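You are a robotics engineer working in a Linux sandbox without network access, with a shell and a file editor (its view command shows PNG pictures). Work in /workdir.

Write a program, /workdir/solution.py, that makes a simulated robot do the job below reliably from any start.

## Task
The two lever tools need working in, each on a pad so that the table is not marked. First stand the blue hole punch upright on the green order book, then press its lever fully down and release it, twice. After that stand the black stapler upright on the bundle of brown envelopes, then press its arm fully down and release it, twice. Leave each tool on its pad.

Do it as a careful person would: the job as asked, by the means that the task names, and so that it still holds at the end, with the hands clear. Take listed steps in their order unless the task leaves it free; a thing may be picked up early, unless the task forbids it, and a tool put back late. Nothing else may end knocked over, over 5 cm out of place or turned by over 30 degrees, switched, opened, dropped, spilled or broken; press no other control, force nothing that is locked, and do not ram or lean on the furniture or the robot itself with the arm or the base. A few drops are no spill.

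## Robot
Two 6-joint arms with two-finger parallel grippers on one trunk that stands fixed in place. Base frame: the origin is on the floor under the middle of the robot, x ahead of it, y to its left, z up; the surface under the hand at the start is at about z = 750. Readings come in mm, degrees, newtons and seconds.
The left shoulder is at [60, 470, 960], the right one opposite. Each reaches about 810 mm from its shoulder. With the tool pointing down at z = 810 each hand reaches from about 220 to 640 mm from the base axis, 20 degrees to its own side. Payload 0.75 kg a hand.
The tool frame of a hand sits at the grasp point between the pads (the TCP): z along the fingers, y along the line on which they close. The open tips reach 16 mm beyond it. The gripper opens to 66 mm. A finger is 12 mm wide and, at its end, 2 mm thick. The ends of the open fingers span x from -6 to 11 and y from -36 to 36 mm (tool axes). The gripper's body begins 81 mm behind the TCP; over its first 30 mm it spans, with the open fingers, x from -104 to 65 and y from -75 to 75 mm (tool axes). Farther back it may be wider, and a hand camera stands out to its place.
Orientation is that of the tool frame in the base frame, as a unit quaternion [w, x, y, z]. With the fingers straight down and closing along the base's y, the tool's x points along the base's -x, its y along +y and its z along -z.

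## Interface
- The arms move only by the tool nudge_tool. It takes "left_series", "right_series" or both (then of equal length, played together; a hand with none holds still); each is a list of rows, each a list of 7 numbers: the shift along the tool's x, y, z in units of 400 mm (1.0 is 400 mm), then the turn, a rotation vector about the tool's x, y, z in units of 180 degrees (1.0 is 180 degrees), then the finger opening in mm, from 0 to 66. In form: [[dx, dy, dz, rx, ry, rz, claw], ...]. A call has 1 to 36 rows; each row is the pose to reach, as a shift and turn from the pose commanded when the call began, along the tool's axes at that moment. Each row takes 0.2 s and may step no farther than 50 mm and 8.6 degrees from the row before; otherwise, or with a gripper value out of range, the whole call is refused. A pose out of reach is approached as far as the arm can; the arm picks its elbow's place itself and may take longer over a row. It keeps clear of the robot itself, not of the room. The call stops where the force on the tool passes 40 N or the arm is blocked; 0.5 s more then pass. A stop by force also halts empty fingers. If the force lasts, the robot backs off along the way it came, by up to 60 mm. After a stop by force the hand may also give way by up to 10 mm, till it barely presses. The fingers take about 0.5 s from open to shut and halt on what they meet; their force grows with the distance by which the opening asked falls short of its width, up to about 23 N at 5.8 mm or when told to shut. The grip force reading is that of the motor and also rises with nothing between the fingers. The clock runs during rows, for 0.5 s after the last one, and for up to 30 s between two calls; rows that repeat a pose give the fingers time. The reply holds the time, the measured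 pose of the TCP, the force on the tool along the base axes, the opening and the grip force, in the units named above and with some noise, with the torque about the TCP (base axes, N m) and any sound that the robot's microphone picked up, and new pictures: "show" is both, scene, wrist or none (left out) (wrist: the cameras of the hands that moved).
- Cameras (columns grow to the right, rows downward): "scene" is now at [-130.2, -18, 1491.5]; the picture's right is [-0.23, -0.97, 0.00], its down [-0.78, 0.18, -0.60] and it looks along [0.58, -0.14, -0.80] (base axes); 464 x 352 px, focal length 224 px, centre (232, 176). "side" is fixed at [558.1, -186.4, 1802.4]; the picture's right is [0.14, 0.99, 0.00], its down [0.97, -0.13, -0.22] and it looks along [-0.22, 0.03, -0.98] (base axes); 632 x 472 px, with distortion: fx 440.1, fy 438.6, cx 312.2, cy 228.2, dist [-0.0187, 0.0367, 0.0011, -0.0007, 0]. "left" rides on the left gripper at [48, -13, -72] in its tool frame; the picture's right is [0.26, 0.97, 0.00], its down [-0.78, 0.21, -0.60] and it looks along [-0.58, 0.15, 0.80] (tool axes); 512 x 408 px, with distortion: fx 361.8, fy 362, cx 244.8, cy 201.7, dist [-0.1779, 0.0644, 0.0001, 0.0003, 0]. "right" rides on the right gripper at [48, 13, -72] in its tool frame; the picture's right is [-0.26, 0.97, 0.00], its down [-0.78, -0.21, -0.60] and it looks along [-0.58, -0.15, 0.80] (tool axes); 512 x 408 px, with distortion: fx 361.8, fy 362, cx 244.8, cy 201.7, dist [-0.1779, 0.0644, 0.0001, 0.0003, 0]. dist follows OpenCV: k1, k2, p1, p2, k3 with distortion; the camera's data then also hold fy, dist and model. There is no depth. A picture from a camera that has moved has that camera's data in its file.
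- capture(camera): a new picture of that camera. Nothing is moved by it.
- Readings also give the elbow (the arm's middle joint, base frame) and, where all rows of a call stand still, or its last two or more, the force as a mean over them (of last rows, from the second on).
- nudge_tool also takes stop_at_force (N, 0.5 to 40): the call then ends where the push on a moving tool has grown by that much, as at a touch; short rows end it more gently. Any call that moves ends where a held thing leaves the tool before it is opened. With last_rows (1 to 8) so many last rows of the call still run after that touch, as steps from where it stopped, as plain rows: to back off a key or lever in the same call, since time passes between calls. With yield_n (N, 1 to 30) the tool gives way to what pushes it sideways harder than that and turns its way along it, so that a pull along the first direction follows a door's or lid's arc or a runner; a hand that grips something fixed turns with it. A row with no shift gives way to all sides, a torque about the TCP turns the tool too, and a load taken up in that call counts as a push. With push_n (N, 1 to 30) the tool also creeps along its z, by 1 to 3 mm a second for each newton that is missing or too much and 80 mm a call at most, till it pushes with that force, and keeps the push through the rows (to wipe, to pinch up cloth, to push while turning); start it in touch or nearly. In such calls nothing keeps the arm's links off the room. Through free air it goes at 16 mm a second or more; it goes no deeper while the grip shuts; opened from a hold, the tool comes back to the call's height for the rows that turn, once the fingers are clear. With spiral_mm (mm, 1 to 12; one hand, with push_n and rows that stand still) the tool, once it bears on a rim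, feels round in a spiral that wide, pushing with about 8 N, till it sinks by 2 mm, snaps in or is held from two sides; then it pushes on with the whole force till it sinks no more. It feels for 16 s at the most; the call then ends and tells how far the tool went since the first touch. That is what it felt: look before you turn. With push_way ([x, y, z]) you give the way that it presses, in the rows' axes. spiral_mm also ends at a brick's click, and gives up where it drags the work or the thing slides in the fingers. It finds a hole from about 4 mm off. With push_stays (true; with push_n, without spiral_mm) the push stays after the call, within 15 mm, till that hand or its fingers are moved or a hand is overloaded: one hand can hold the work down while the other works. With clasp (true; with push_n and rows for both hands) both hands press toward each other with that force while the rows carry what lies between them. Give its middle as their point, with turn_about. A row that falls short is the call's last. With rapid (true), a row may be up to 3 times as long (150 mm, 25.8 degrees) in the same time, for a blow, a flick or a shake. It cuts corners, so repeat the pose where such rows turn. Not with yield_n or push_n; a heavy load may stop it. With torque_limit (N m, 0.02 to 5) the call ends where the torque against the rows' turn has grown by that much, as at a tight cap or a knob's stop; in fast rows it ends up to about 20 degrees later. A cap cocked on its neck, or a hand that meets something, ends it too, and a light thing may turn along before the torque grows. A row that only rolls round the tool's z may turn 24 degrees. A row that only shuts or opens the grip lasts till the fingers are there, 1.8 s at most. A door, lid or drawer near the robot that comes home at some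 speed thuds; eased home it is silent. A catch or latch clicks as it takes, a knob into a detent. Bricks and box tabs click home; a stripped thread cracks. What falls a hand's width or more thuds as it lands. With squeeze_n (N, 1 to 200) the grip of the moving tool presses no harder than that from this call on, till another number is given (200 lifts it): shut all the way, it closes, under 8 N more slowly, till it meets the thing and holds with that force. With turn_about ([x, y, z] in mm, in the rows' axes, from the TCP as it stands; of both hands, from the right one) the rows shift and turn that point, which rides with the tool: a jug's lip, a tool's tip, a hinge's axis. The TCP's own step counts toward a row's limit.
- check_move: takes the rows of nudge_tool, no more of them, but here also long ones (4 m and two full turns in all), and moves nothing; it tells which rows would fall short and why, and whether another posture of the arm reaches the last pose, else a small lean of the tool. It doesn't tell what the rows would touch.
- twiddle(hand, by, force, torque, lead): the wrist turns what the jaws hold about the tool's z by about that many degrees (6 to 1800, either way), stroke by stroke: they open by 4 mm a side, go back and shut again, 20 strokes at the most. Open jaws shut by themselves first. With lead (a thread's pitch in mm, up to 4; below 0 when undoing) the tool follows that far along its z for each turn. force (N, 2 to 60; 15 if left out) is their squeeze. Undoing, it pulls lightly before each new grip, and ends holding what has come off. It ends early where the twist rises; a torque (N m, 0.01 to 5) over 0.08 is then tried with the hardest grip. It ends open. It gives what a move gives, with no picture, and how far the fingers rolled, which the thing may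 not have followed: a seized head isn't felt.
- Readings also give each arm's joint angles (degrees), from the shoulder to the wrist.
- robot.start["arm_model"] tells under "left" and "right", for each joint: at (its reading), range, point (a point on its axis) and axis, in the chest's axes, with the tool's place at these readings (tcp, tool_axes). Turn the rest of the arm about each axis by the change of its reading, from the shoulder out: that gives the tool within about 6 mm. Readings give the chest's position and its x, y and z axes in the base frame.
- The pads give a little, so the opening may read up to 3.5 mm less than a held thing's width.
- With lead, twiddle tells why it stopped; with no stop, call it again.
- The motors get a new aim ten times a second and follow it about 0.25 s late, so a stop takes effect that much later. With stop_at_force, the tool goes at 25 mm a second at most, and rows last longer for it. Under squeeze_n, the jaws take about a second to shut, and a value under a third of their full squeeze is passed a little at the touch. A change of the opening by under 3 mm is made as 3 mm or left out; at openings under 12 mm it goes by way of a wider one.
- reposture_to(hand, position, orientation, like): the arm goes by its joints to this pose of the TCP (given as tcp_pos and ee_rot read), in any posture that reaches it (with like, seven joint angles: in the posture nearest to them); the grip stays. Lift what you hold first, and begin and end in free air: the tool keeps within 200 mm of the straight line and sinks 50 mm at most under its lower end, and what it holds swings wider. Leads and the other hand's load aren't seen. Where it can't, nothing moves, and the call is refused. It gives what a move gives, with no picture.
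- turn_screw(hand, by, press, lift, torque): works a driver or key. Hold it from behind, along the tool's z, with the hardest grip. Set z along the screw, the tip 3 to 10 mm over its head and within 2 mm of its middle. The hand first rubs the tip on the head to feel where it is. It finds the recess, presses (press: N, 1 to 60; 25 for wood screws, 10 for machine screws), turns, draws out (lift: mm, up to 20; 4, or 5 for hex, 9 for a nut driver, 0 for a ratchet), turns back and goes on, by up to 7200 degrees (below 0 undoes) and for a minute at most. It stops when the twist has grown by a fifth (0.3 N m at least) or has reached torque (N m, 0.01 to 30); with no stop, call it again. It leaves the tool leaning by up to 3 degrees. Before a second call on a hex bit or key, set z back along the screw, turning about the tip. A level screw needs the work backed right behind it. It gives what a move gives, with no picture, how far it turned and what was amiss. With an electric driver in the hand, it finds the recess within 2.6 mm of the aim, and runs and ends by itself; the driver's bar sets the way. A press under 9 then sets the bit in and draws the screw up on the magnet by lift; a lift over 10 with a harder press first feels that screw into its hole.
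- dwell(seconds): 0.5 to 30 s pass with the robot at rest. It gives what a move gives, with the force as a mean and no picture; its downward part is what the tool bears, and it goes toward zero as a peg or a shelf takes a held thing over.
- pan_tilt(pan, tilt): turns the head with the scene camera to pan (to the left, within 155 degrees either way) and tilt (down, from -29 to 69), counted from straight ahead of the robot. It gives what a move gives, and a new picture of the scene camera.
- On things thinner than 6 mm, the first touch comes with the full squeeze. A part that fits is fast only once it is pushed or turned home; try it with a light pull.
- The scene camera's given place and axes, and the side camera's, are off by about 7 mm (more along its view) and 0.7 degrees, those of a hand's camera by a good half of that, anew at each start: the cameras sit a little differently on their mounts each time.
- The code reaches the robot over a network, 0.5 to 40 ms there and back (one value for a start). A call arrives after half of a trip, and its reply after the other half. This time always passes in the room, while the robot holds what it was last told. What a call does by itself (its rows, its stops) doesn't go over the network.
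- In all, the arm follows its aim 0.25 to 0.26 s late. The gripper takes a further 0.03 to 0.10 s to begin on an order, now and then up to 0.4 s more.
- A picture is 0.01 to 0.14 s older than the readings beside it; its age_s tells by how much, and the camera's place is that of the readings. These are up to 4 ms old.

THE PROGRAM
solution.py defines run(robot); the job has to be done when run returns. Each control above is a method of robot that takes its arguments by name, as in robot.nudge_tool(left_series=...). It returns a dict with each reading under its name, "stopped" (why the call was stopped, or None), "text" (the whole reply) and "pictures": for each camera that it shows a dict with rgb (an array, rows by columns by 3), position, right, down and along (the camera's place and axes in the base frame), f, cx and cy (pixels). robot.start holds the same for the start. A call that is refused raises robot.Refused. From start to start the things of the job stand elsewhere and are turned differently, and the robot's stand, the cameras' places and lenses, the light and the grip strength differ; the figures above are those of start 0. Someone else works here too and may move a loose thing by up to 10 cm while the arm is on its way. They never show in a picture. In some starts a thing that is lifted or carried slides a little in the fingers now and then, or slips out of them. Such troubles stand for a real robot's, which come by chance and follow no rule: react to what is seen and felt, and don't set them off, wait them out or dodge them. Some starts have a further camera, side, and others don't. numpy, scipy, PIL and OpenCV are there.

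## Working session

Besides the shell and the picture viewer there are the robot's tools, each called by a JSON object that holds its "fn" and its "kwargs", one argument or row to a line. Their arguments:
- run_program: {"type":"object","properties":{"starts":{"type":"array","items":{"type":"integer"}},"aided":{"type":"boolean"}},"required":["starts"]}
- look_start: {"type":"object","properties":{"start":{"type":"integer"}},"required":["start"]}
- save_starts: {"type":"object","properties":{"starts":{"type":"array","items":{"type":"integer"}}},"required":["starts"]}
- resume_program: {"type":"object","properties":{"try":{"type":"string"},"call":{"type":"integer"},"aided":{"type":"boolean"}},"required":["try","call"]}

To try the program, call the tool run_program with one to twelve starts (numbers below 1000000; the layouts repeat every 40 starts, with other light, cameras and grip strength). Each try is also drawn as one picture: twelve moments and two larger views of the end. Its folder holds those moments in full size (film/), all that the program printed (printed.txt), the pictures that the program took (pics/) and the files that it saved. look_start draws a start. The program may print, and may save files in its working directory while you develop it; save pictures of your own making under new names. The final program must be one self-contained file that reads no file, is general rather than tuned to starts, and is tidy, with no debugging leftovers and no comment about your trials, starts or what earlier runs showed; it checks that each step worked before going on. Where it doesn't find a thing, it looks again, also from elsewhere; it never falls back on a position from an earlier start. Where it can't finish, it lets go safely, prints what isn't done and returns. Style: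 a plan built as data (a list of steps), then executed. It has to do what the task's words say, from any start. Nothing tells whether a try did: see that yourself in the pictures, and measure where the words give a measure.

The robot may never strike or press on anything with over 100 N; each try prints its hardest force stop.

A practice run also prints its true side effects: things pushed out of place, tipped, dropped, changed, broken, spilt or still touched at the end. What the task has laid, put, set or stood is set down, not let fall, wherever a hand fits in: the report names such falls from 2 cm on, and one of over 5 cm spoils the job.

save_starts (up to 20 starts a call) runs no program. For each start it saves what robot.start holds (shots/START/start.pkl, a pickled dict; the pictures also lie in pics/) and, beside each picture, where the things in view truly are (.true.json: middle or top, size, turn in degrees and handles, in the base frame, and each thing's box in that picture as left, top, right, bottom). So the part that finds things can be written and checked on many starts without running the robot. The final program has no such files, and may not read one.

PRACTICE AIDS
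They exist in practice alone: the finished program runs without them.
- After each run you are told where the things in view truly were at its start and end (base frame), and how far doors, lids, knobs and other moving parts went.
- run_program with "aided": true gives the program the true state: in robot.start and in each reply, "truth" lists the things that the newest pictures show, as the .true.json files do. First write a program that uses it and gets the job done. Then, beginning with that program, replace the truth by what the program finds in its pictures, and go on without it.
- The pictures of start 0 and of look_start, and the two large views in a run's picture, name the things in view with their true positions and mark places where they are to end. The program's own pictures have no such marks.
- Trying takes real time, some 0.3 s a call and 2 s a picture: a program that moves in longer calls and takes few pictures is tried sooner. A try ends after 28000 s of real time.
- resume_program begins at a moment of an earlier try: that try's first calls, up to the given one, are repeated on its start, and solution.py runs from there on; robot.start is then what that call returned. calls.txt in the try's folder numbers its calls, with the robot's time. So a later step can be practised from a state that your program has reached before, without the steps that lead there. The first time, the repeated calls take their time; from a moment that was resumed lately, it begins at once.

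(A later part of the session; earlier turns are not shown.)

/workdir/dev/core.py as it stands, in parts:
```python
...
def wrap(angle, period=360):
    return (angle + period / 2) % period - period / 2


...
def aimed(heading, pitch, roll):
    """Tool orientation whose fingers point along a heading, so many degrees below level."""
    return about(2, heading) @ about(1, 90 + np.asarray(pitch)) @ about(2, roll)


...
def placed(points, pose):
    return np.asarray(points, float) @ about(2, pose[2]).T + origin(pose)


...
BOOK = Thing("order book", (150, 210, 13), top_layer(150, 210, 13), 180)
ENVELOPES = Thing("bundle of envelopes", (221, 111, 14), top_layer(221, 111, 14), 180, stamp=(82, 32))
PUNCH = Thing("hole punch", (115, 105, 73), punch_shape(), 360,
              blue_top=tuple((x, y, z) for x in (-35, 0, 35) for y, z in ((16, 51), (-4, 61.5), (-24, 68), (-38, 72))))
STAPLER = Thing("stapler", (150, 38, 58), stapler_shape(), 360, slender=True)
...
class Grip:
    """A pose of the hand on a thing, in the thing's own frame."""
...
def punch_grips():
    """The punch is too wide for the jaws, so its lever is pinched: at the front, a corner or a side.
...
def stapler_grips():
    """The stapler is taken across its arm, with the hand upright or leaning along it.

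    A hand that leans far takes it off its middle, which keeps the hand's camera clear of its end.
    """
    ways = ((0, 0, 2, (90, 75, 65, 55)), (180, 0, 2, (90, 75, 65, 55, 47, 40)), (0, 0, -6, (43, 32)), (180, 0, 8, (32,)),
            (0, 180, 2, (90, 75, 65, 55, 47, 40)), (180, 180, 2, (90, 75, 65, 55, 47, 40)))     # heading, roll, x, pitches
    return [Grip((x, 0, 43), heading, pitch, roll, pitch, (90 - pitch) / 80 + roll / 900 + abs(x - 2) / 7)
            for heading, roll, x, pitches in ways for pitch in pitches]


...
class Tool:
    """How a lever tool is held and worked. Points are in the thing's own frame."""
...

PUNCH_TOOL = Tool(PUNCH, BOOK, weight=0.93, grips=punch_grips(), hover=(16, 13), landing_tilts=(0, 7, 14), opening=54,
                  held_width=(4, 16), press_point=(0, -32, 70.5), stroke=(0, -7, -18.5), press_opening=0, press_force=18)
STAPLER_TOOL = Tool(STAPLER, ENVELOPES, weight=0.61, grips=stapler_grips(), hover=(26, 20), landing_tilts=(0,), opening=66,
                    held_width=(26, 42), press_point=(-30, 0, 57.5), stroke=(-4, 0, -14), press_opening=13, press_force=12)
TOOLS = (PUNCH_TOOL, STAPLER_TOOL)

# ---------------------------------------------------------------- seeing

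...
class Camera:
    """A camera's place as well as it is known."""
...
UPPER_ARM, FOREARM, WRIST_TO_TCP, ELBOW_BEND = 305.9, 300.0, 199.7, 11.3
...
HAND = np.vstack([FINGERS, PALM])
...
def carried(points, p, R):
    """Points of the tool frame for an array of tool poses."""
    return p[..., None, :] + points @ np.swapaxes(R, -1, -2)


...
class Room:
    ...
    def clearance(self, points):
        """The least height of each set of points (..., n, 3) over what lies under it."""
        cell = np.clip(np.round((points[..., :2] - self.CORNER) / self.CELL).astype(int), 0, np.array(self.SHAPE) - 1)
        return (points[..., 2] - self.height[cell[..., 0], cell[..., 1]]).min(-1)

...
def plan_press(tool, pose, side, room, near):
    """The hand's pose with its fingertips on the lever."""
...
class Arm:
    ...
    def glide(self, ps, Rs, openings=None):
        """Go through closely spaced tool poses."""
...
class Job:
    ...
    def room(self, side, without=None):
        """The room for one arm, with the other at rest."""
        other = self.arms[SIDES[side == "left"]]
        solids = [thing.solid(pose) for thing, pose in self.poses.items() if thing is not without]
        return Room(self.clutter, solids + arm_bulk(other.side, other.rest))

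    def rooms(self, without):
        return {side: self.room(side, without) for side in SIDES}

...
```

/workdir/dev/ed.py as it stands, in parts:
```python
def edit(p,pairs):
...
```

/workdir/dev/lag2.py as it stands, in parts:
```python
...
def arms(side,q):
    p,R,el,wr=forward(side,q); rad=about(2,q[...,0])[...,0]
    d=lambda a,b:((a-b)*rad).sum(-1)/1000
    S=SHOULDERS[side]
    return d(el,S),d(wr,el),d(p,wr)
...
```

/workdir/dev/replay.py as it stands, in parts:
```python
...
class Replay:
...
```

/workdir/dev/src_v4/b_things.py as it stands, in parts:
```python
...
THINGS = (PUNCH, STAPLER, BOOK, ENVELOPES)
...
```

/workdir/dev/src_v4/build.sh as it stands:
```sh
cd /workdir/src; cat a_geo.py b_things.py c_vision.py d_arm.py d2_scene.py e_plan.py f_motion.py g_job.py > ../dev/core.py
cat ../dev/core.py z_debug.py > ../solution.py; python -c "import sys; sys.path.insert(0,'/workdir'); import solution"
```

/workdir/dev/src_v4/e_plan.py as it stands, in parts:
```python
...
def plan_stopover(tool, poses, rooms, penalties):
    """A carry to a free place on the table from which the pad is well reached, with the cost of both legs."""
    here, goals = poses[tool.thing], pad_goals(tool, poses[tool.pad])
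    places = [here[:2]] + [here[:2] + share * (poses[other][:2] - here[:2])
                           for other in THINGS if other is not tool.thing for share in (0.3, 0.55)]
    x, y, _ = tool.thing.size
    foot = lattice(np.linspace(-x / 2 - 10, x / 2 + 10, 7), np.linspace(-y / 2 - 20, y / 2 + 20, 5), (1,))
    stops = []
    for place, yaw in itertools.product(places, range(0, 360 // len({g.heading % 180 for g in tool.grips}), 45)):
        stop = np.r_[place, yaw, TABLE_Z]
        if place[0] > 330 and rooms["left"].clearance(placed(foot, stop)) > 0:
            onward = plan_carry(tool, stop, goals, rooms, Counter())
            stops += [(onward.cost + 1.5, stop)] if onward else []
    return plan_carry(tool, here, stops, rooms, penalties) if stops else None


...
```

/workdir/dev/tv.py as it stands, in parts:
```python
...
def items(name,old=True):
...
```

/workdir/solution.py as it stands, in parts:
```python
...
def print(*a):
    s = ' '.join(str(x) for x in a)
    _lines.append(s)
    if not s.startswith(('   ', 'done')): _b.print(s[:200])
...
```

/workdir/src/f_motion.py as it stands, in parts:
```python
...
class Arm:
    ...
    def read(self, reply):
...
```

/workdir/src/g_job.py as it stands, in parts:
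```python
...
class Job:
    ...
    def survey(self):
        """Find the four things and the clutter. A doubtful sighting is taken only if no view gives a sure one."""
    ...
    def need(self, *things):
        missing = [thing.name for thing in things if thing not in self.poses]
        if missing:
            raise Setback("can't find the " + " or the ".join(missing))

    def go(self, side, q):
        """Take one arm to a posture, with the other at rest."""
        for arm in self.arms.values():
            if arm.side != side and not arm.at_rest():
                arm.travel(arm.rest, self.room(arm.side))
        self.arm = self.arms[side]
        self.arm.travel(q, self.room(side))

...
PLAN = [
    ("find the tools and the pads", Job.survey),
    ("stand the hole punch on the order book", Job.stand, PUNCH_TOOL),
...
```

{"fn": "run_program", "kwargs": {
  "starts": [1107,1109,1016,1061,1114,1115,1116,1119,1083,1084,1086,1087],
  "aided": true
}}

```text
start 1107: the program ran to its end; ended at 342 s after 262 calls; force stops 0; side effects: none; picture: runs/028_start1107/film.png
truly, at the start (base frame, mm): hole punch middle [319.0, -130.0, 769.0], turned 31.0 degrees; order book middle [551.0, -222.0, 756.0], turned -79.0 degrees; hole punch lever middle [324.0, -139.0, 808.0], turned to -0.0 degrees (shut 0.0, open 16.0); stapler middle [294.0, 101.0, 766.0], turned -33.0 degrees; bundle of envelopes middle [590.0, 82.0, 757.0], turned -90.0 degrees; stapler arm middle [295.0, 100.0, 791.0], turned to -0.0 degrees (shut 0.0, open 9.0); wave pouch middle [622.0, -431.0, 759.0], its own corners [[505.0, -360.0, 762.0], [509.0, -506.0, 766.0], [552.0, -527.0, 762.0], [806.0, -418.0, 762.0]], 96% lying open
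truly, at the end (base frame, mm): hole punch middle [554.0, -222.0, 782.0], turned -77.0 degrees; order book middle [552.0, -222.0, 756.0], turned -79.0 degrees; hole punch lever middle [544.0, -224.0, 821.0], turned to -0.0 degrees (shut 0.0, open 16.0); stapler middle [589.0, 83.0, 780.0], turned 105.0 degrees; bundle of envelopes middle [590.0, 82.0, 757.0], turned -90.0 degrees; stapler arm middle [588.0, 85.0, 805.0], turned to -0.0 degrees (shut 0.0, open 9.0)
truly, parts that move: hole punch lever turns from 0 (shut) to 16 (open) degrees: -0 at the start, -0 to 16 on the way, -0 at the end; stapler arm turns from 0 (shut) to 9 (open) degrees: -0 at the start, -0 to 9 on the way, -0 at the end

start 1109: the program ran to its end; ended at 275 s after 220 calls; force stops 0; side effects: none; picture: runs/028_start1109/film.png
truly, at the start (base frame, mm): hole punch middle [341.0, -265.0, 769.0], turned -43.0 degrees; order book middle [530.0, -218.0, 756.0], turned -10.0 degrees; hole punch lever middle [334.0, -273.0, 808.0], turned to -0.0 degrees (shut 0.0, open 16.0); stapler middle [388.0, 112.0, 766.0], turned 60.0 degrees; bundle of envelopes middle [626.0, 83.0, 757.0], turned -56.0 degrees; stapler arm middle [389.0, 113.0, 791.0], turned to -0.0 degrees (shut 0.0, open 9.0); wave pouch middle [672.0, -431.0, 759.0], its own corners [[555.0, -360.0, 762.0], [559.0, -506.0, 766.0], [602.0, -527.0, 762.0], [856.0, -418.0, 762.0]], 96% lying open
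truly, at the end (base frame, mm): hole punch middle [533.0, -217.0, 782.0], turned -99.0 degrees; order book middle [531.0, -217.0, 756.0], turned -10.0 degrees; hole punch lever middle [523.0, -215.0, 821.0], turned to -0.0 degrees (shut 0.0, open 16.0); stapler middle [629.0, 72.0, 780.0], turned 127.0 degrees; bundle of envelopes middle [626.0, 84.0, 757.0], turned -56.0 degrees; stapler arm middle [628.0, 73.0, 805.0], turned to -0.0 degrees (shut 0.0, open 9.0)
truly, parts that move: hole punch lever turns from 0 (shut) to 16 (open) degrees: -0 at the start, -0 to 16 on the way, -0 at the end; stapler arm turns from 0 (shut) to 9 (open) degrees: -0 at the start, -0 to 9 on the way, -0 at the end

start 1016: the program ran to its end; ended at 301 s after 244 calls; force stops 0; side effects: none; picture: runs/028_start1016/film.png
truly, at the start (base frame, mm): hole punch middle [359.0, -330.0, 769.0], turned 179.0 degrees; order book middle [508.0, -79.0, 756.0], turned 89.0 degrees; hole punch lever middle [359.0, -320.0, 808.0], turned to -0.0 degrees (shut 0.0, open 16.0); stapler middle [338.0, 96.0, 766.0], turned 158.0 degrees; bundle of envelopes middle [646.0, 101.0, 757.0], turned -12.0 degrees; stapler arm middle [337.0, 97.0, 791.0], turned to -0.0 degrees (shut 0.0, open 9.0)
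truly, at the end (base frame, mm): hole punch middle [509.0, -76.0, 782.0], turned -92.0 degrees; order book middle [509.0, -78.0, 756.0], turned 89.0 degrees; hole punch lever middle [499.0, -76.0, 821.0], turned to -0.0 degrees (shut 0.0, open 16.0); stapler middle [641.0, 101.0, 780.0], turned 159.0 degrees; bundle of envelopes middle [645.0, 101.0, 757.0], turned -12.0 degrees; stapler arm middle [639.0, 102.0, 805.0], turned to -0.0 degrees (shut 0.0, open 9.0)
truly, parts that move: hole punch lever turns from 0 (shut) to 16 (open) degrees: -0 at the start, -0 to 16 on the way, -0 at the end; stapler arm turns from 0 (shut) to 9 (open) degrees: -0 at the start, -0 to 9 on the way, -0 at the end

start 1061: the program ran to its end; ended at 271 s after 224 calls; force stops 0; side effects: none; picture: runs/028_start1061/film.png
truly, at the start (base frame, mm): hole punch middle [319.0, -198.0, 769.0], turned -173.0 degrees; order book middle [571.0, -242.0, 756.0], turned 161.0 degrees; hole punch lever middle [318.0, -188.0, 808.0], turned to -0.0 degrees (shut 0.0, open 16.0); stapler middle [406.0, 134.0, 766.0], turned 29.0 degrees; bundle of envelopes middle [633.0, 72.0, 757.0], turned -171.0 degrees; stapler arm middle [407.0, 135.0, 791.0], turned to -0.0 degrees (shut 0.0, open 9.0)
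truly, at the end (base frame, mm): hole punch middle [562.0, -240.0, 782.0], turned -109.0 degrees; order book middle [572.0, -242.0, 756.0], turned 161.0 degrees; hole punch lever middle [553.0, -237.0, 821.0], turned to -0.0 degrees (shut 0.0, open 16.0); stapler middle [622.0, 68.0, 780.0], turned -5.0 degrees; bundle of envelopes middle [635.0, 71.0, 757.0], turned -170.0 degrees; stapler arm middle [623.0, 68.0, 805.0], turned to -0.0 degrees (shut 0.0, open 9.0)
truly, parts that move: hole punch lever turns from 0 (shut) to 16 (open) degrees: -0 at the start, -0 to 16 on the way, -0 at the end; stapler arm turns from 0 (shut) to 9 (open) degrees: -0 at the start, -0 to 9 on the way, -0 at the end

start 1114: the program ran to its end; ended at 266 s after 213 calls; force stops 0; side effects: none; picture: runs/028_start1114/film.png
truly, at the start (base frame, mm): hole punch middle [357.0, -366.0, 769.0], turned -55.0 degrees; order book middle [560.0, -228.0, 756.0], turned 86.0 degrees; hole punch lever middle [348.0, -372.0, 808.0], turned to -0.0 degrees (shut 0.0, open 16.0); stapler middle [400.0, -25.0, 766.0], turned 131.0 degrees; bundle of envelopes middle [583.0, 27.0, 757.0], turned -70.0 degrees; stapler arm middle [399.0, -24.0, 791.0], turned to -0.0 degrees (shut 0.0, open 9.0); wave pouch middle [622.0, -481.0, 759.0], its own corners [[505.0, -410.0, 762.0], [509.0, -556.0, 766.0], [552.0, -577.0, 762.0], [806.0, -468.0, 762.0]], 96% lying open
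truly, at the end (base frame, mm): hole punch middle [558.0, -219.0, 782.0], turned -92.0 degrees; order book middle [561.0, -228.0, 756.0], turned 86.0 degrees; hole punch lever middle [547.0, -219.0, 821.0], turned to -0.0 degrees (shut 0.0, open 16.0); stapler middle [579.0, 28.0, 780.0], turned 125.0 degrees; bundle of envelopes middle [583.0, 28.0, 757.0], turned -70.0 degrees; stapler arm middle [578.0, 29.0, 805.0], turned to -0.0 degrees (shut 0.0, open 9.0)
truly, parts that move: hole punch lever turns from 0 (shut) to 16 (open) degrees: -0 at the start, -0 to 16 on the way, -0 at the end; stapler arm turns from 0 (shut) to 9 (open) degrees: -0 at the start, -0 to 9 on the way, -0 at the end

start 1115: the program ran to its end; ended at 254 s after 204 calls; force stops 0; side effects: none; picture: runs/028_start1115/film.png
truly, at the start (base frame, mm): hole punch middle [306.0, -298.0, 769.0], turned 24.0 degrees; order book middle [603.0, -152.0, 756.0], turned 55.0 degrees; hole punch lever middle [310.0, -308.0, 808.0], turned to -0.0 degrees (shut 0.0, open 16.0); stapler middle [301.0, 312.0, 766.0], turned 114.0 degrees; bundle of envelopes middle [542.0, 143.0, 757.0], turned -174.0 degrees; stapler arm middle [300.0, 313.0, 791.0], turned to -0.0 degrees (shut 0.0, open 9.0); wave pouch middle [622.0, -380.0, 759.0], its own corners [[505.0, -310.0, 762.0], [509.0, -456.0, 766.0], [552.0, -477.0, 762.0], [806.0, -367.0, 762.0]], 96% lying open
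truly, at the end (base frame, mm): hole punch middle [602.0, -145.0, 782.0], turned -44.0 degrees; order book middle [604.0, -151.0, 756.0], turned 55.0 degrees; hole punch lever middle [595.0, -152.0, 821.0], turned to -0.0 degrees (shut 0.0, open 16.0); stapler middle [542.0, 140.0, 780.0], turned -176.0 degrees; bundle of envelopes middle [541.0, 143.0, 757.0], turned -175.0 degrees; stapler arm middle [540.0, 140.0, 805.0], turned to -0.0 degrees (shut 0.0, open 9.0)
truly, parts that move: hole punch lever turns from 0 (shut) to 16 (open) degrees: -0 at the start, -0 to 16 on the way, -0 at the end; stapler arm turns from 0 (shut) to 9 (open) degrees: -0 at the start, -0 to 9 on the way, -0 at the end

start 1116: the program ran to its end; ended at 268 s after 217 calls; force stops 0; side effects: none; picture: runs/028_start1116/film.png
truly, at the start (base frame, mm): hole punch middle [389.0, -141.0, 769.0], turned -133.0 degrees; order book middle [583.0, -113.0, 756.0], turned 0.0 degrees; hole punch lever middle [381.0, -134.0, 808.0], turned to -0.0 degrees (shut 0.0, open 16.0); stapler middle [411.0, 123.0, 766.0], turned 142.0 degrees; bundle of envelopes middle [622.0, 178.0, 757.0], turned -15.0 degrees; stapler arm middle [410.0, 124.0, 791.0], turned to -0.0 degrees (shut 0.0, open 9.0)
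truly, at the end (base frame, mm): hole punch middle [586.0, -111.0, 782.0], turned -91.0 degrees; order book middle [584.0, -112.0, 756.0], turned 0.0 degrees; hole punch lever middle [576.0, -110.0, 821.0], turned to -0.0 degrees (shut 0.0, open 16.0); stapler middle [627.0, 171.0, 780.0], turned 164.0 degrees; bundle of envelopes middle [621.0, 178.0, 757.0], turned -15.0 degrees; stapler arm middle [626.0, 171.0, 805.0], turned to -0.0 degrees (shut 0.0, open 9.0)
truly, parts that move: hole punch lever turns from 0 (shut) to 16 (open) degrees: -0 at the start, -0 to 16 on the way, -0 at the end; stapler arm turns from 0 (shut) to 9 (open) degrees: -0 at the start, -0 to 9 on the way, -0 at the end

start 1119: the program ran to its end; ended at 295 s after 240 calls; force stops 0; side effects: none; picture: runs/028_start1119/film.png
truly, at the start (base frame, mm): hole punch middle [294.0, -210.0, 769.0], turned -28.0 degrees; order book middle [616.0, -194.0, 756.0], turned 65.0 degrees; hole punch lever middle [289.0, -219.0, 808.0], turned to -0.0 degrees (shut 0.0, open 16.0); stapler middle [428.0, 33.0, 766.0], turned 62.0 degrees; bundle of envelopes middle [624.0, 111.0, 757.0], turned 1.0 degrees; stapler arm middle [429.0, 34.0, 791.0], turned to -0.0 degrees (shut 0.0, open 9.0); wave pouch middle [622.0, -431.0, 759.0], its own corners [[505.0, -360.0, 762.0], [509.0, -506.0, 766.0], [552.0, -527.0, 762.0], [806.0, -418.0, 762.0]], 96% lying open
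truly, at the end (base frame, mm): hole punch middle [617.0, -187.0, 782.0], turned -114.0 degrees; order book middle [617.0, -194.0, 756.0], turned 65.0 degrees; hole punch lever middle [608.0, -183.0, 821.0], turned to -0.0 degrees (shut 0.0, open 16.0); stapler middle [624.0, 108.0, 780.0], turned 174.0 degrees; bundle of envelopes middle [623.0, 111.0, 757.0], turned 1.0 degrees; stapler arm middle [622.0, 108.0, 805.0], turned to -0.0 degrees (shut 0.0, open 9.0)
truly, parts that move: hole punch lever turns from 0 (shut) to 16 (open) degrees: -0 at the start, -0 to 16 on the way, -0 at the end; stapler arm turns from 0 (shut) to 9 (open) degrees: -0 at the start, -0 to 9 on the way, -0 at the end

start 1083: the program ran to its end; ended at 275 s after 218 calls; force stops 0; side effects: none; picture: runs/028_start1083/film.png
truly, at the start (base frame, mm): hole punch middle [473.0, -166.0, 769.0], turned -14.0 degrees; order book middle [676.0, -178.0, 756.0], turned -81.0 degrees; hole punch lever middle [470.0, -176.0, 808.0], turned to -0.0 degrees (shut 0.0, open 16.0); stapler middle [430.0, 253.0, 766.0], turned 152.0 degrees; bundle of envelopes middle [558.0, 78.0, 757.0], turned -24.0 degrees; stapler arm middle [429.0, 254.0, 791.0], turned to -0.0 degrees (shut 0.0, open 9.0)
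truly, at the end (base frame, mm): hole punch middle [662.0, -182.0, 782.0], turned -86.0 degrees; order book middle [676.0, -178.0, 756.0], turned -81.0 degrees; hole punch lever middle [652.0, -183.0, 821.0], turned to -0.0 degrees (shut 0.0, open 16.0); stapler middle [557.0, 76.0, 780.0], turned 155.0 degrees; bundle of envelopes middle [557.0, 78.0, 757.0], turned -24.0 degrees; stapler arm middle [556.0, 76.0, 805.0], turned to -0.0 degrees (shut 0.0, open 9.0)
truly, parts that move: hole punch lever turns from 0 (shut) to 16 (open) degrees: -0 at the start, -0 to 16 on the way, -0 at the end; stapler arm turns from 0 (shut) to 9 (open) degrees: -0 at the start, -0 to 9 on the way, -0 at the end

start 1084: the program ran to its end; ended at 259 s after 214 calls; force stops 0; side effects: none; picture: runs/028_start1084/film.png
truly, at the start (base frame, mm): hole punch middle [330.0, -301.0, 769.0], turned 38.0 degrees; order book middle [471.0, -81.0, 756.0], turned 3.0 degrees; hole punch lever middle [336.0, -309.0, 808.0], turned to -0.0 degrees (shut 0.0, open 16.0); stapler middle [370.0, 261.0, 766.0], turned -97.0 degrees; bundle of envelopes middle [531.0, 174.0, 757.0], turned 75.0 degrees; stapler arm middle [370.0, 260.0, 791.0], turned to -0.0 degrees (shut 0.0, open 9.0)
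truly, at the end (base frame, mm): hole punch middle [474.0, -83.0, 782.0], turned 4.0 degrees; order book middle [472.0, -80.0, 756.0], turned 3.0 degrees; hole punch lever middle [475.0, -93.0, 821.0], turned to -0.0 degrees (shut 0.0, open 16.0); stapler middle [533.0, 172.0, 780.0], turned -106.0 degrees; bundle of envelopes middle [533.0, 172.0, 757.0], turned 75.0 degrees; stapler arm middle [533.0, 171.0, 805.0], turned to -0.0 degrees (shut 0.0, open 9.0)
truly, parts that move: hole punch lever turns from 0 (shut) to 16 (open) degrees: -0 at the start, -0 to 16 on the way, -0 at the end; stapler arm turns from 0 (shut) to 9 (open) degrees: -0 at the start, -0 to 9 on the way, -0 at the end

start 1086: the program ran to its end; ended at 269 s after 217 calls; force stops 0; side effects: none; picture: runs/028_start1086/film.png
truly, at the start (base frame, mm): hole punch middle [324.0, -231.0, 769.0], turned -16.0 degrees; order book middle [558.0, -199.0, 756.0], turned -27.0 degrees; hole punch lever middle [321.0, -241.0, 808.0], turned to -0.0 degrees (shut 0.0, open 16.0); stapler middle [270.0, 19.0, 766.0], turned -85.0 degrees; bundle of envelopes middle [539.0, 45.0, 757.0], turned 152.0 degrees; stapler arm middle [270.0, 18.0, 791.0], turned to -0.0 degrees (shut 0.0, open 9.0); wave pouch middle [622.0, -431.0, 759.0], its own corners [[505.0, -360.0, 762.0], [509.0, -506.0, 766.0], [552.0, -527.0, 762.0], [806.0, -418.0, 762.0]], 96% lying open
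truly, at the end (base frame, mm): hole punch middle [561.0, -199.0, 782.0], turned -119.0 degrees; order book middle [559.0, -199.0, 756.0], turned -27.0 degrees; hole punch lever middle [552.0, -194.0, 821.0], turned to -0.0 degrees (shut 0.0, open 16.0); stapler middle [550.0, 37.0, 780.0], turned -27.0 degrees; bundle of envelopes middle [542.0, 42.0, 757.0], turned 152.0 degrees; stapler arm middle [551.0, 36.0, 805.0], turned to -0.0 degrees (shut 0.0, open 9.0)
truly, parts that move: hole punch lever turns from 0 (shut) to 16 (open) degrees: -0 at the start, -0 to 16 on the way, -0 at the end; stapler arm turns from 0 (shut) to 9 (open) degrees: -0 at the start, -0 to 9 on the way, -0 at the end

start 1087: the program ran to its end; ended at 284 s after 222 calls; force stops 0; side effects: none; picture: runs/028_start1087/film.png
truly, at the start (base frame, mm): hole punch middle [322.0, -226.0, 769.0], turned 112.0 degrees; order book middle [605.0, -211.0, 756.0], turned 164.0 degrees; hole punch lever middle [332.0, -222.0, 808.0], turned to -0.0 degrees (shut 0.0, open 16.0); stapler middle [396.0, 159.0, 766.0], turned -114.0 degrees; bundle of envelopes middle [583.0, 82.0, 757.0], turned -96.0 degrees; stapler arm middle [395.0, 158.0, 791.0], turned to -0.0 degrees (shut 0.0, open 9.0); wave pouch middle [622.0, -430.0, 759.0], its own corners [[505.0, -360.0, 762.0], [509.0, -506.0, 766.0], [552.0, -527.0, 762.0], [806.0, -417.0, 762.0]], 96% lying open
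truly, at the end (base frame, mm): hole punch middle [609.0, -203.0, 782.0], turned -99.0 degrees; order book middle [606.0, -211.0, 756.0], turned 164.0 degrees; hole punch lever middle [599.0, -202.0, 821.0], turned to -0.0 degrees (shut 0.0, open 16.0); stapler middle [588.0, 76.0, 780.0], turned -74.0 degrees; bundle of envelopes middle [586.0, 80.0, 757.0], turned -96.0 degrees; stapler arm middle [588.0, 75.0, 805.0], turned to -0.0 degrees (shut 0.0, open 9.0)
truly, parts that move: hole punch lever turns from 0 (shut) to 16 (open) degrees: -0 at the start, -0 to 16 on the way, -0 at the end; stapler arm turns from 0 (shut) to 9 (open) degrees: -0 at the start, -0 to 9 on the way, -0 at the end
```

```bash
cd /workdir/dev; python - <<'E'
from ed import edit
edit('e_plan.py',[
("""    places = [here[:2]] + [here[:2] + share * (poses[other][:2] - here[:2])
                           for other in THINGS if other is not tool.thing for share in (0.3, 0.55)]
""","""    places = [here[:2]] + [here[:2] + share * (pose[:2] - here[:2])
                           for other, pose in poses.items() if other is not tool.thing for share in (0.3, 0.55)]
""")])
edit('g_job.py',[
("""    def go(self, side, q):""","""    def find_all(self):
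        self.survey()
        self.need(*THINGS)

    def go(self, side, q):"""),
("""("find the tools and the pads", Job.survey)""","""("find the tools and the pads", Job.find_all)"""),
])
E
cat > final.py <<'E'
import re
s=''.join(open('/workdir/src/'+f).read().strip('\n')+'\n\n\n' for f in 'a_geo.py b_things.py c_vision.py d_arm.py d2_scene.py e_plan.py f_motion.py g_job.py'.split())
L=[l for l in s.rstrip('\n').split('\n') if not re.match(r'\s*print\("  ',l) and 'self.push = reply' not in l]
open('/workdir/solution.py','w').write('\n'.join(L)+'\n')
E
sh ../src/build.sh; python final.py; cd ..; python -c "import solution"; wc -l solution.py; grep -n "print(\|truth\|self\.push\b\|open(" solution.py; awk 'length>120{print length": "NR": "$0}' solution.py; python -m pyflakes solution.py 2>&1 | head -3; python - <<'E'
import ast,re,collections
src=open('/workdir/solution.py').read(); t=ast.parse(src)
names=collections.Counter(re.findall(r'[A-Za-z_][A-Za-z_0-9]*',src))
defs=set()
for n in ast.walk(t):
    if isinstance(n,(ast.FunctionDef,ast.ClassDef)): defs.add(n.name)
    if isinstance(n,ast.Name) and isinstance(n.ctx,ast.Store): defs.add(n.id)
    if isinstance(n,ast.Attribute) and isinstance(n.ctx,ast.Store): defs.add(n.attr)
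    if isinstance(n,ast.alias): defs.add(n.asname or n.name)
print([d for d in defs if names[d]<2])
for f in ast.walk(t):
    if isinstance(f,ast.FunctionDef):
        st={n.id for n in ast.walk(f) if isinstance(n,ast.Name) and isinstance(n.ctx,ast.Store)}|{a.arg for a in f.args.args}
        ld={n.id for n in ast.walk(f) if isinstance(n,ast.Name) and isinstance(n.ctx,ast.Load)}
        u=st-ld-{'_','self'}
        if u: print(f.name,u)
E
```

```text
1522 solution.py
1486:                print("setback (getting clear):", setback)
1510:            print("setback (%s): %s" % (what, setback))
1520:            print("not done:", "; ".join(what for what, *_ in PLAN[number:]))
1522:        print("done:", step[0])
121: 157:         return placed(self.point, pose), aimed(pose[2] + self.heading, self.pitch if pitch is None else pitch, self.roll)
121: 183:     ways = ((0, 0, 2, (90, 75, 65, 55)), (180, 0, 2, (90, 75, 65, 55, 47, 40)), (0, 0, -6, (43, 32)), (180, 0, 8, (32,)),
123: 184:             (0, 180, 2, (90, 75, 65, 55, 47, 40)), (180, 180, 2, (90, 75, 65, 55, 47, 40)))     # heading, roll, x, pitches
121: 207:                   held_width=(4, 16), press_point=(0, -32, 70.5), stroke=(0, -7, -18.5), press_opening=0, press_force=18)
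123: 208: STAPLER_TOOL = Tool(STAPLER, ENVELOPES, weight=0.61, grips=stapler_grips(), hover=(26, 20), landing_tilts=(0,), opening=66,
123: 209:                     held_width=(26, 42), press_point=(-30, 0, 57.5), stroke=(-4, 0, -14), press_opening=13, press_force=12)
126: 415:         body = np.vstack([part.mean(0) + share * (part - part.mean(0)) for part in thing.parts for share in (0.3, 0.55, 0.8)])
121: 500:     bend = np.arccos(np.clip((x * x + y * y + z * z - UPPER_ARM ** 2 - FOREARM ** 2) / (2 * UPPER_ARM * FOREARM), -1, 1))
121: 641:         return Camera(eye, axes, slope, slope @ self.faults, slope @ self.covariance @ slope.T + 4 * self.JITTER[3:, 3:])
125: 755:     needed = np.maximum(on_top + np.where(on_top > on_table + 1, *hold.tool.hover), 14 - room.clearance(carried(HAND, p, R)))
123: 768:     for bow, by, lead in itertools.product((0, 60, -60, 120, -120), (turn, turn - math.copysign(360, turn)), (0.55, 1, 2)):
124: 1021:         self.glide(np.linspace(p, p + by, count), [R] * count, np.linspace(self.width + 4, min(self.width + 45, 66), count))
122: 1060:         return height > lowest and (heard or 0.5 < (touch - height) / full < 1.7 or 0.9 < (top[2] - height) / full < 1.45)
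122: 1233:             best = max(sightings, key=lambda s: s.match + loyalty * (abs(wrap(s.pose[2] - pose[2], thing.symmetry)) < 30))
121: 1272:         """Have a hand look at a thing from above, once for each place: that confirms it and tells how the arm is off."""
121: 1436:         station = min((plan_press(tool, self.poses[thing], side, rooms[side], arm.q) for side, arm in self.arms.items()),
python3.13: No module named pyflakes
['run']
```

```bash
cd /workdir/dev; python - <<'E'
from ed import edit
edit('b_things.py',[
("""        return placed(self.point, pose), aimed(pose[2] + self.heading, self.pitch if pitch is None else pitch, self.roll)
""","""        pitch = self.pitch if pitch is None else pitch
        return placed(self.point, pose), aimed(pose[2] + self.heading, pitch, self.roll)
"""),
(("    ways = ((0, 0, 2,","    return [Grip((x, 0, 43)"),"""    steep = (90, 75, 65, 55, 47, 40)
    ways = ((0, 0, 2, steep[:4]), (180, 0, 2, steep), (0, 0, -6, (43, 32)), (180, 0, 8, (32,)),
            (0, 180, 2, steep), (180, 180, 2, steep))       # heading, roll, x, pitches
"""),
(("PUNCH_TOOL = Tool(","TOOLS = "),"""PUNCH_TOOL = Tool(PUNCH, BOOK, weight=0.93, grips=punch_grips(), hover=(16, 13), landing_tilts=(0, 7, 14),
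                  opening=54, held_width=(4, 16),
                  press_point=(0, -32, 70.5), stroke=(0, -7, -18.5), press_opening=0, press_force=18)
STAPLER_TOOL = Tool(STAPLER, ENVELOPES, weight=0.61, grips=stapler_grips(), hover=(26, 20), landing_tilts=(0,),
                    opening=66, held_width=(26, 42),
                    press_point=(-30, 0, 57.5), stroke=(-4, 0, -14), press_opening=13, press_force=12)
"""),
])
edit('c_vision.py',[
("""        body = np.vstack([part.mean(0) + share * (part - part.mean(0)) for part in thing.parts for share in (0.3, 0.55, 0.8)])
""","""        body = np.vstack([part.mean(0) + share * (part - part.mean(0))
                          for part in thing.parts for share in (0.3, 0.55, 0.8)])
""")])
edit('d_arm.py',[
("""    bend = np.arccos(np.clip((x * x + y * y + z * z - UPPER_ARM ** 2 - FOREARM ** 2) / (2 * UPPER_ARM * FOREARM), -1, 1))
""","""    cosine = (x * x + y * y + z * z - UPPER_ARM ** 2 - FOREARM ** 2) / (2 * UPPER_ARM * FOREARM)
    bend = np.arccos(np.clip(cosine, -1, 1))
""")])
edit('d2_scene.py',[
("""        return Camera(eye, axes, slope, slope @ self.faults, slope @ self.covariance @ slope.T + 4 * self.JITTER[3:, 3:])
""","""        doubt = slope @ self.covariance @ slope.T + 4 * self.JITTER[3:, 3:]
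        return Camera(eye, axes, slope, slope @ self.faults, doubt)
""")])
edit('e_plan.py',[
("""    needed = np.maximum(on_top + np.where(on_top > on_table + 1, *hold.tool.hover), 14 - room.clearance(carried(HAND, p, R)))
""","""    hover = np.where(on_top > on_table + 1, *hold.tool.hover)
    needed = np.maximum(on_top + hover, 14 - room.clearance(carried(HAND, p, R)))
"""),
("""    for bow, by, lead in itertools.product((0, 60, -60, 120, -120), (turn, turn - math.copysign(360, turn)), (0.55, 1, 2)):
""","""    turns = (turn, turn - math.copysign(360, turn))
    for bow, by, lead in itertools.product((0, 60, -60, 120, -120), turns, (0.55, 1, 2)):
""")])
edit('f_motion.py',[
("""        self.glide(np.linspace(p, p + by, count), [R] * count, np.linspace(self.width + 4, min(self.width + 45, 66), count))
""","""        openings = np.linspace(self.width + 4, min(self.width + 45, 66), count)
        self.glide(np.linspace(p, p + by, count), [R] * count, openings)
"""),
("""        return height > lowest and (heard or 0.5 < (touch - height) / full < 1.7 or 0.9 < (top[2] - height) / full < 1.45)
""","""        travel, sunk = (touch - height) / full, (top[2] - height) / full
        return height > lowest and (heard or 0.5 < travel < 1.7 or 0.9 < sunk < 1.45)
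""")])
edit('g_job.py',[
("""            best = max(sightings, key=lambda s: s.match + loyalty * (abs(wrap(s.pose[2] - pose[2], thing.symmetry)) < 30))
""","""            best = max(sightings,
                       key=lambda s: s.match + loyalty * (abs(wrap(s.pose[2] - pose[2], thing.symmetry)) < 30))
"""),
("Have a hand look at a thing from above, once for each place: that confirms it and tells how the arm is off.",
 "Have a hand look down on a thing, once for each place: that confirms it and tells how the arm is off."),
("""        station = min((plan_press(tool, self.poses[thing], side, rooms[side], arm.q) for side, arm in self.arms.items()),
                      key=lambda option: option.cost + 1.5 * (option.side != self.arm.side))
""","""        options = [plan_press(tool, self.poses[thing], side, rooms[side], arm.q) for side, arm in self.arms.items()]
        station = min(options, key=lambda option: option.cost + 1.5 * (option.side != self.arm.side))
""")])
E
sh ../src/build.sh; cat > t3.py <<'E'
import core
from replay import *
for run in ('028_start1107','028_start1086'):
    core.print=lambda *a: print(*a) if not str(a[0]).startswith('  ') else None
    r=Replay(run); core.run(r); print(r.i, len(r.log)-1)
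E
python t3.py; python final.py; cd ..; awk 'length>120{print length": "NR": "$0}' solution.py; grep -n -i -E "#.*(start|trial|run |earlier|debug)" solution.py; python -c "import solution"; sed -n '1,25p' solution.py; md5sum solution.py; cp solution.py dev/solution_v5_final.py
```

```text
done: find the tools and the pads
done: stand the hole punch on the order book
done: press the hole punch a first time
done: press the hole punch a second time
done: stand the stapler on the envelopes
done: press the stapler a first time
done: press the stapler a second time
done: see that each tool is left on its pad
262 262
done: find the tools and the pads
done: stand the hole punch on the order book
done: press the hole punch a first time
done: press the hole punch a second time
done: stand the stapler on the envelopes
done: press the stapler a first time
done: press the stapler a second time
done: see that each tool is left on its pad
217 217
"""Stand the hole punch and the stapler on their pads and work each lever twice.

Lengths are in mm and angles in degrees, in the robot's base frame, unless a name says otherwise.
The pose of a thing is the array [x, y, yaw, z of its underside].
"""
import itertools
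import math
from collections import Counter
from dataclasses import dataclass
from functools import cached_property, partial

import cv2
import numpy as np
from scipy.spatial.transform import Rotation

TABLE_Z = 750.0
PLATFORM_FRONT, PLATFORM_TOP = 180, 835     # the plate on which the arms stand
GAP_END = 300                               # up to here the head may look down between that plate and the table
UP = np.array([0.0, 0.0, 1.0])
SIDES = ("left", "right")


class Setback(Exception):
    """A step did not work; the message says what was seen or felt."""

83fce747a5ad8289cd68e72208fa82c5  solution.py
```

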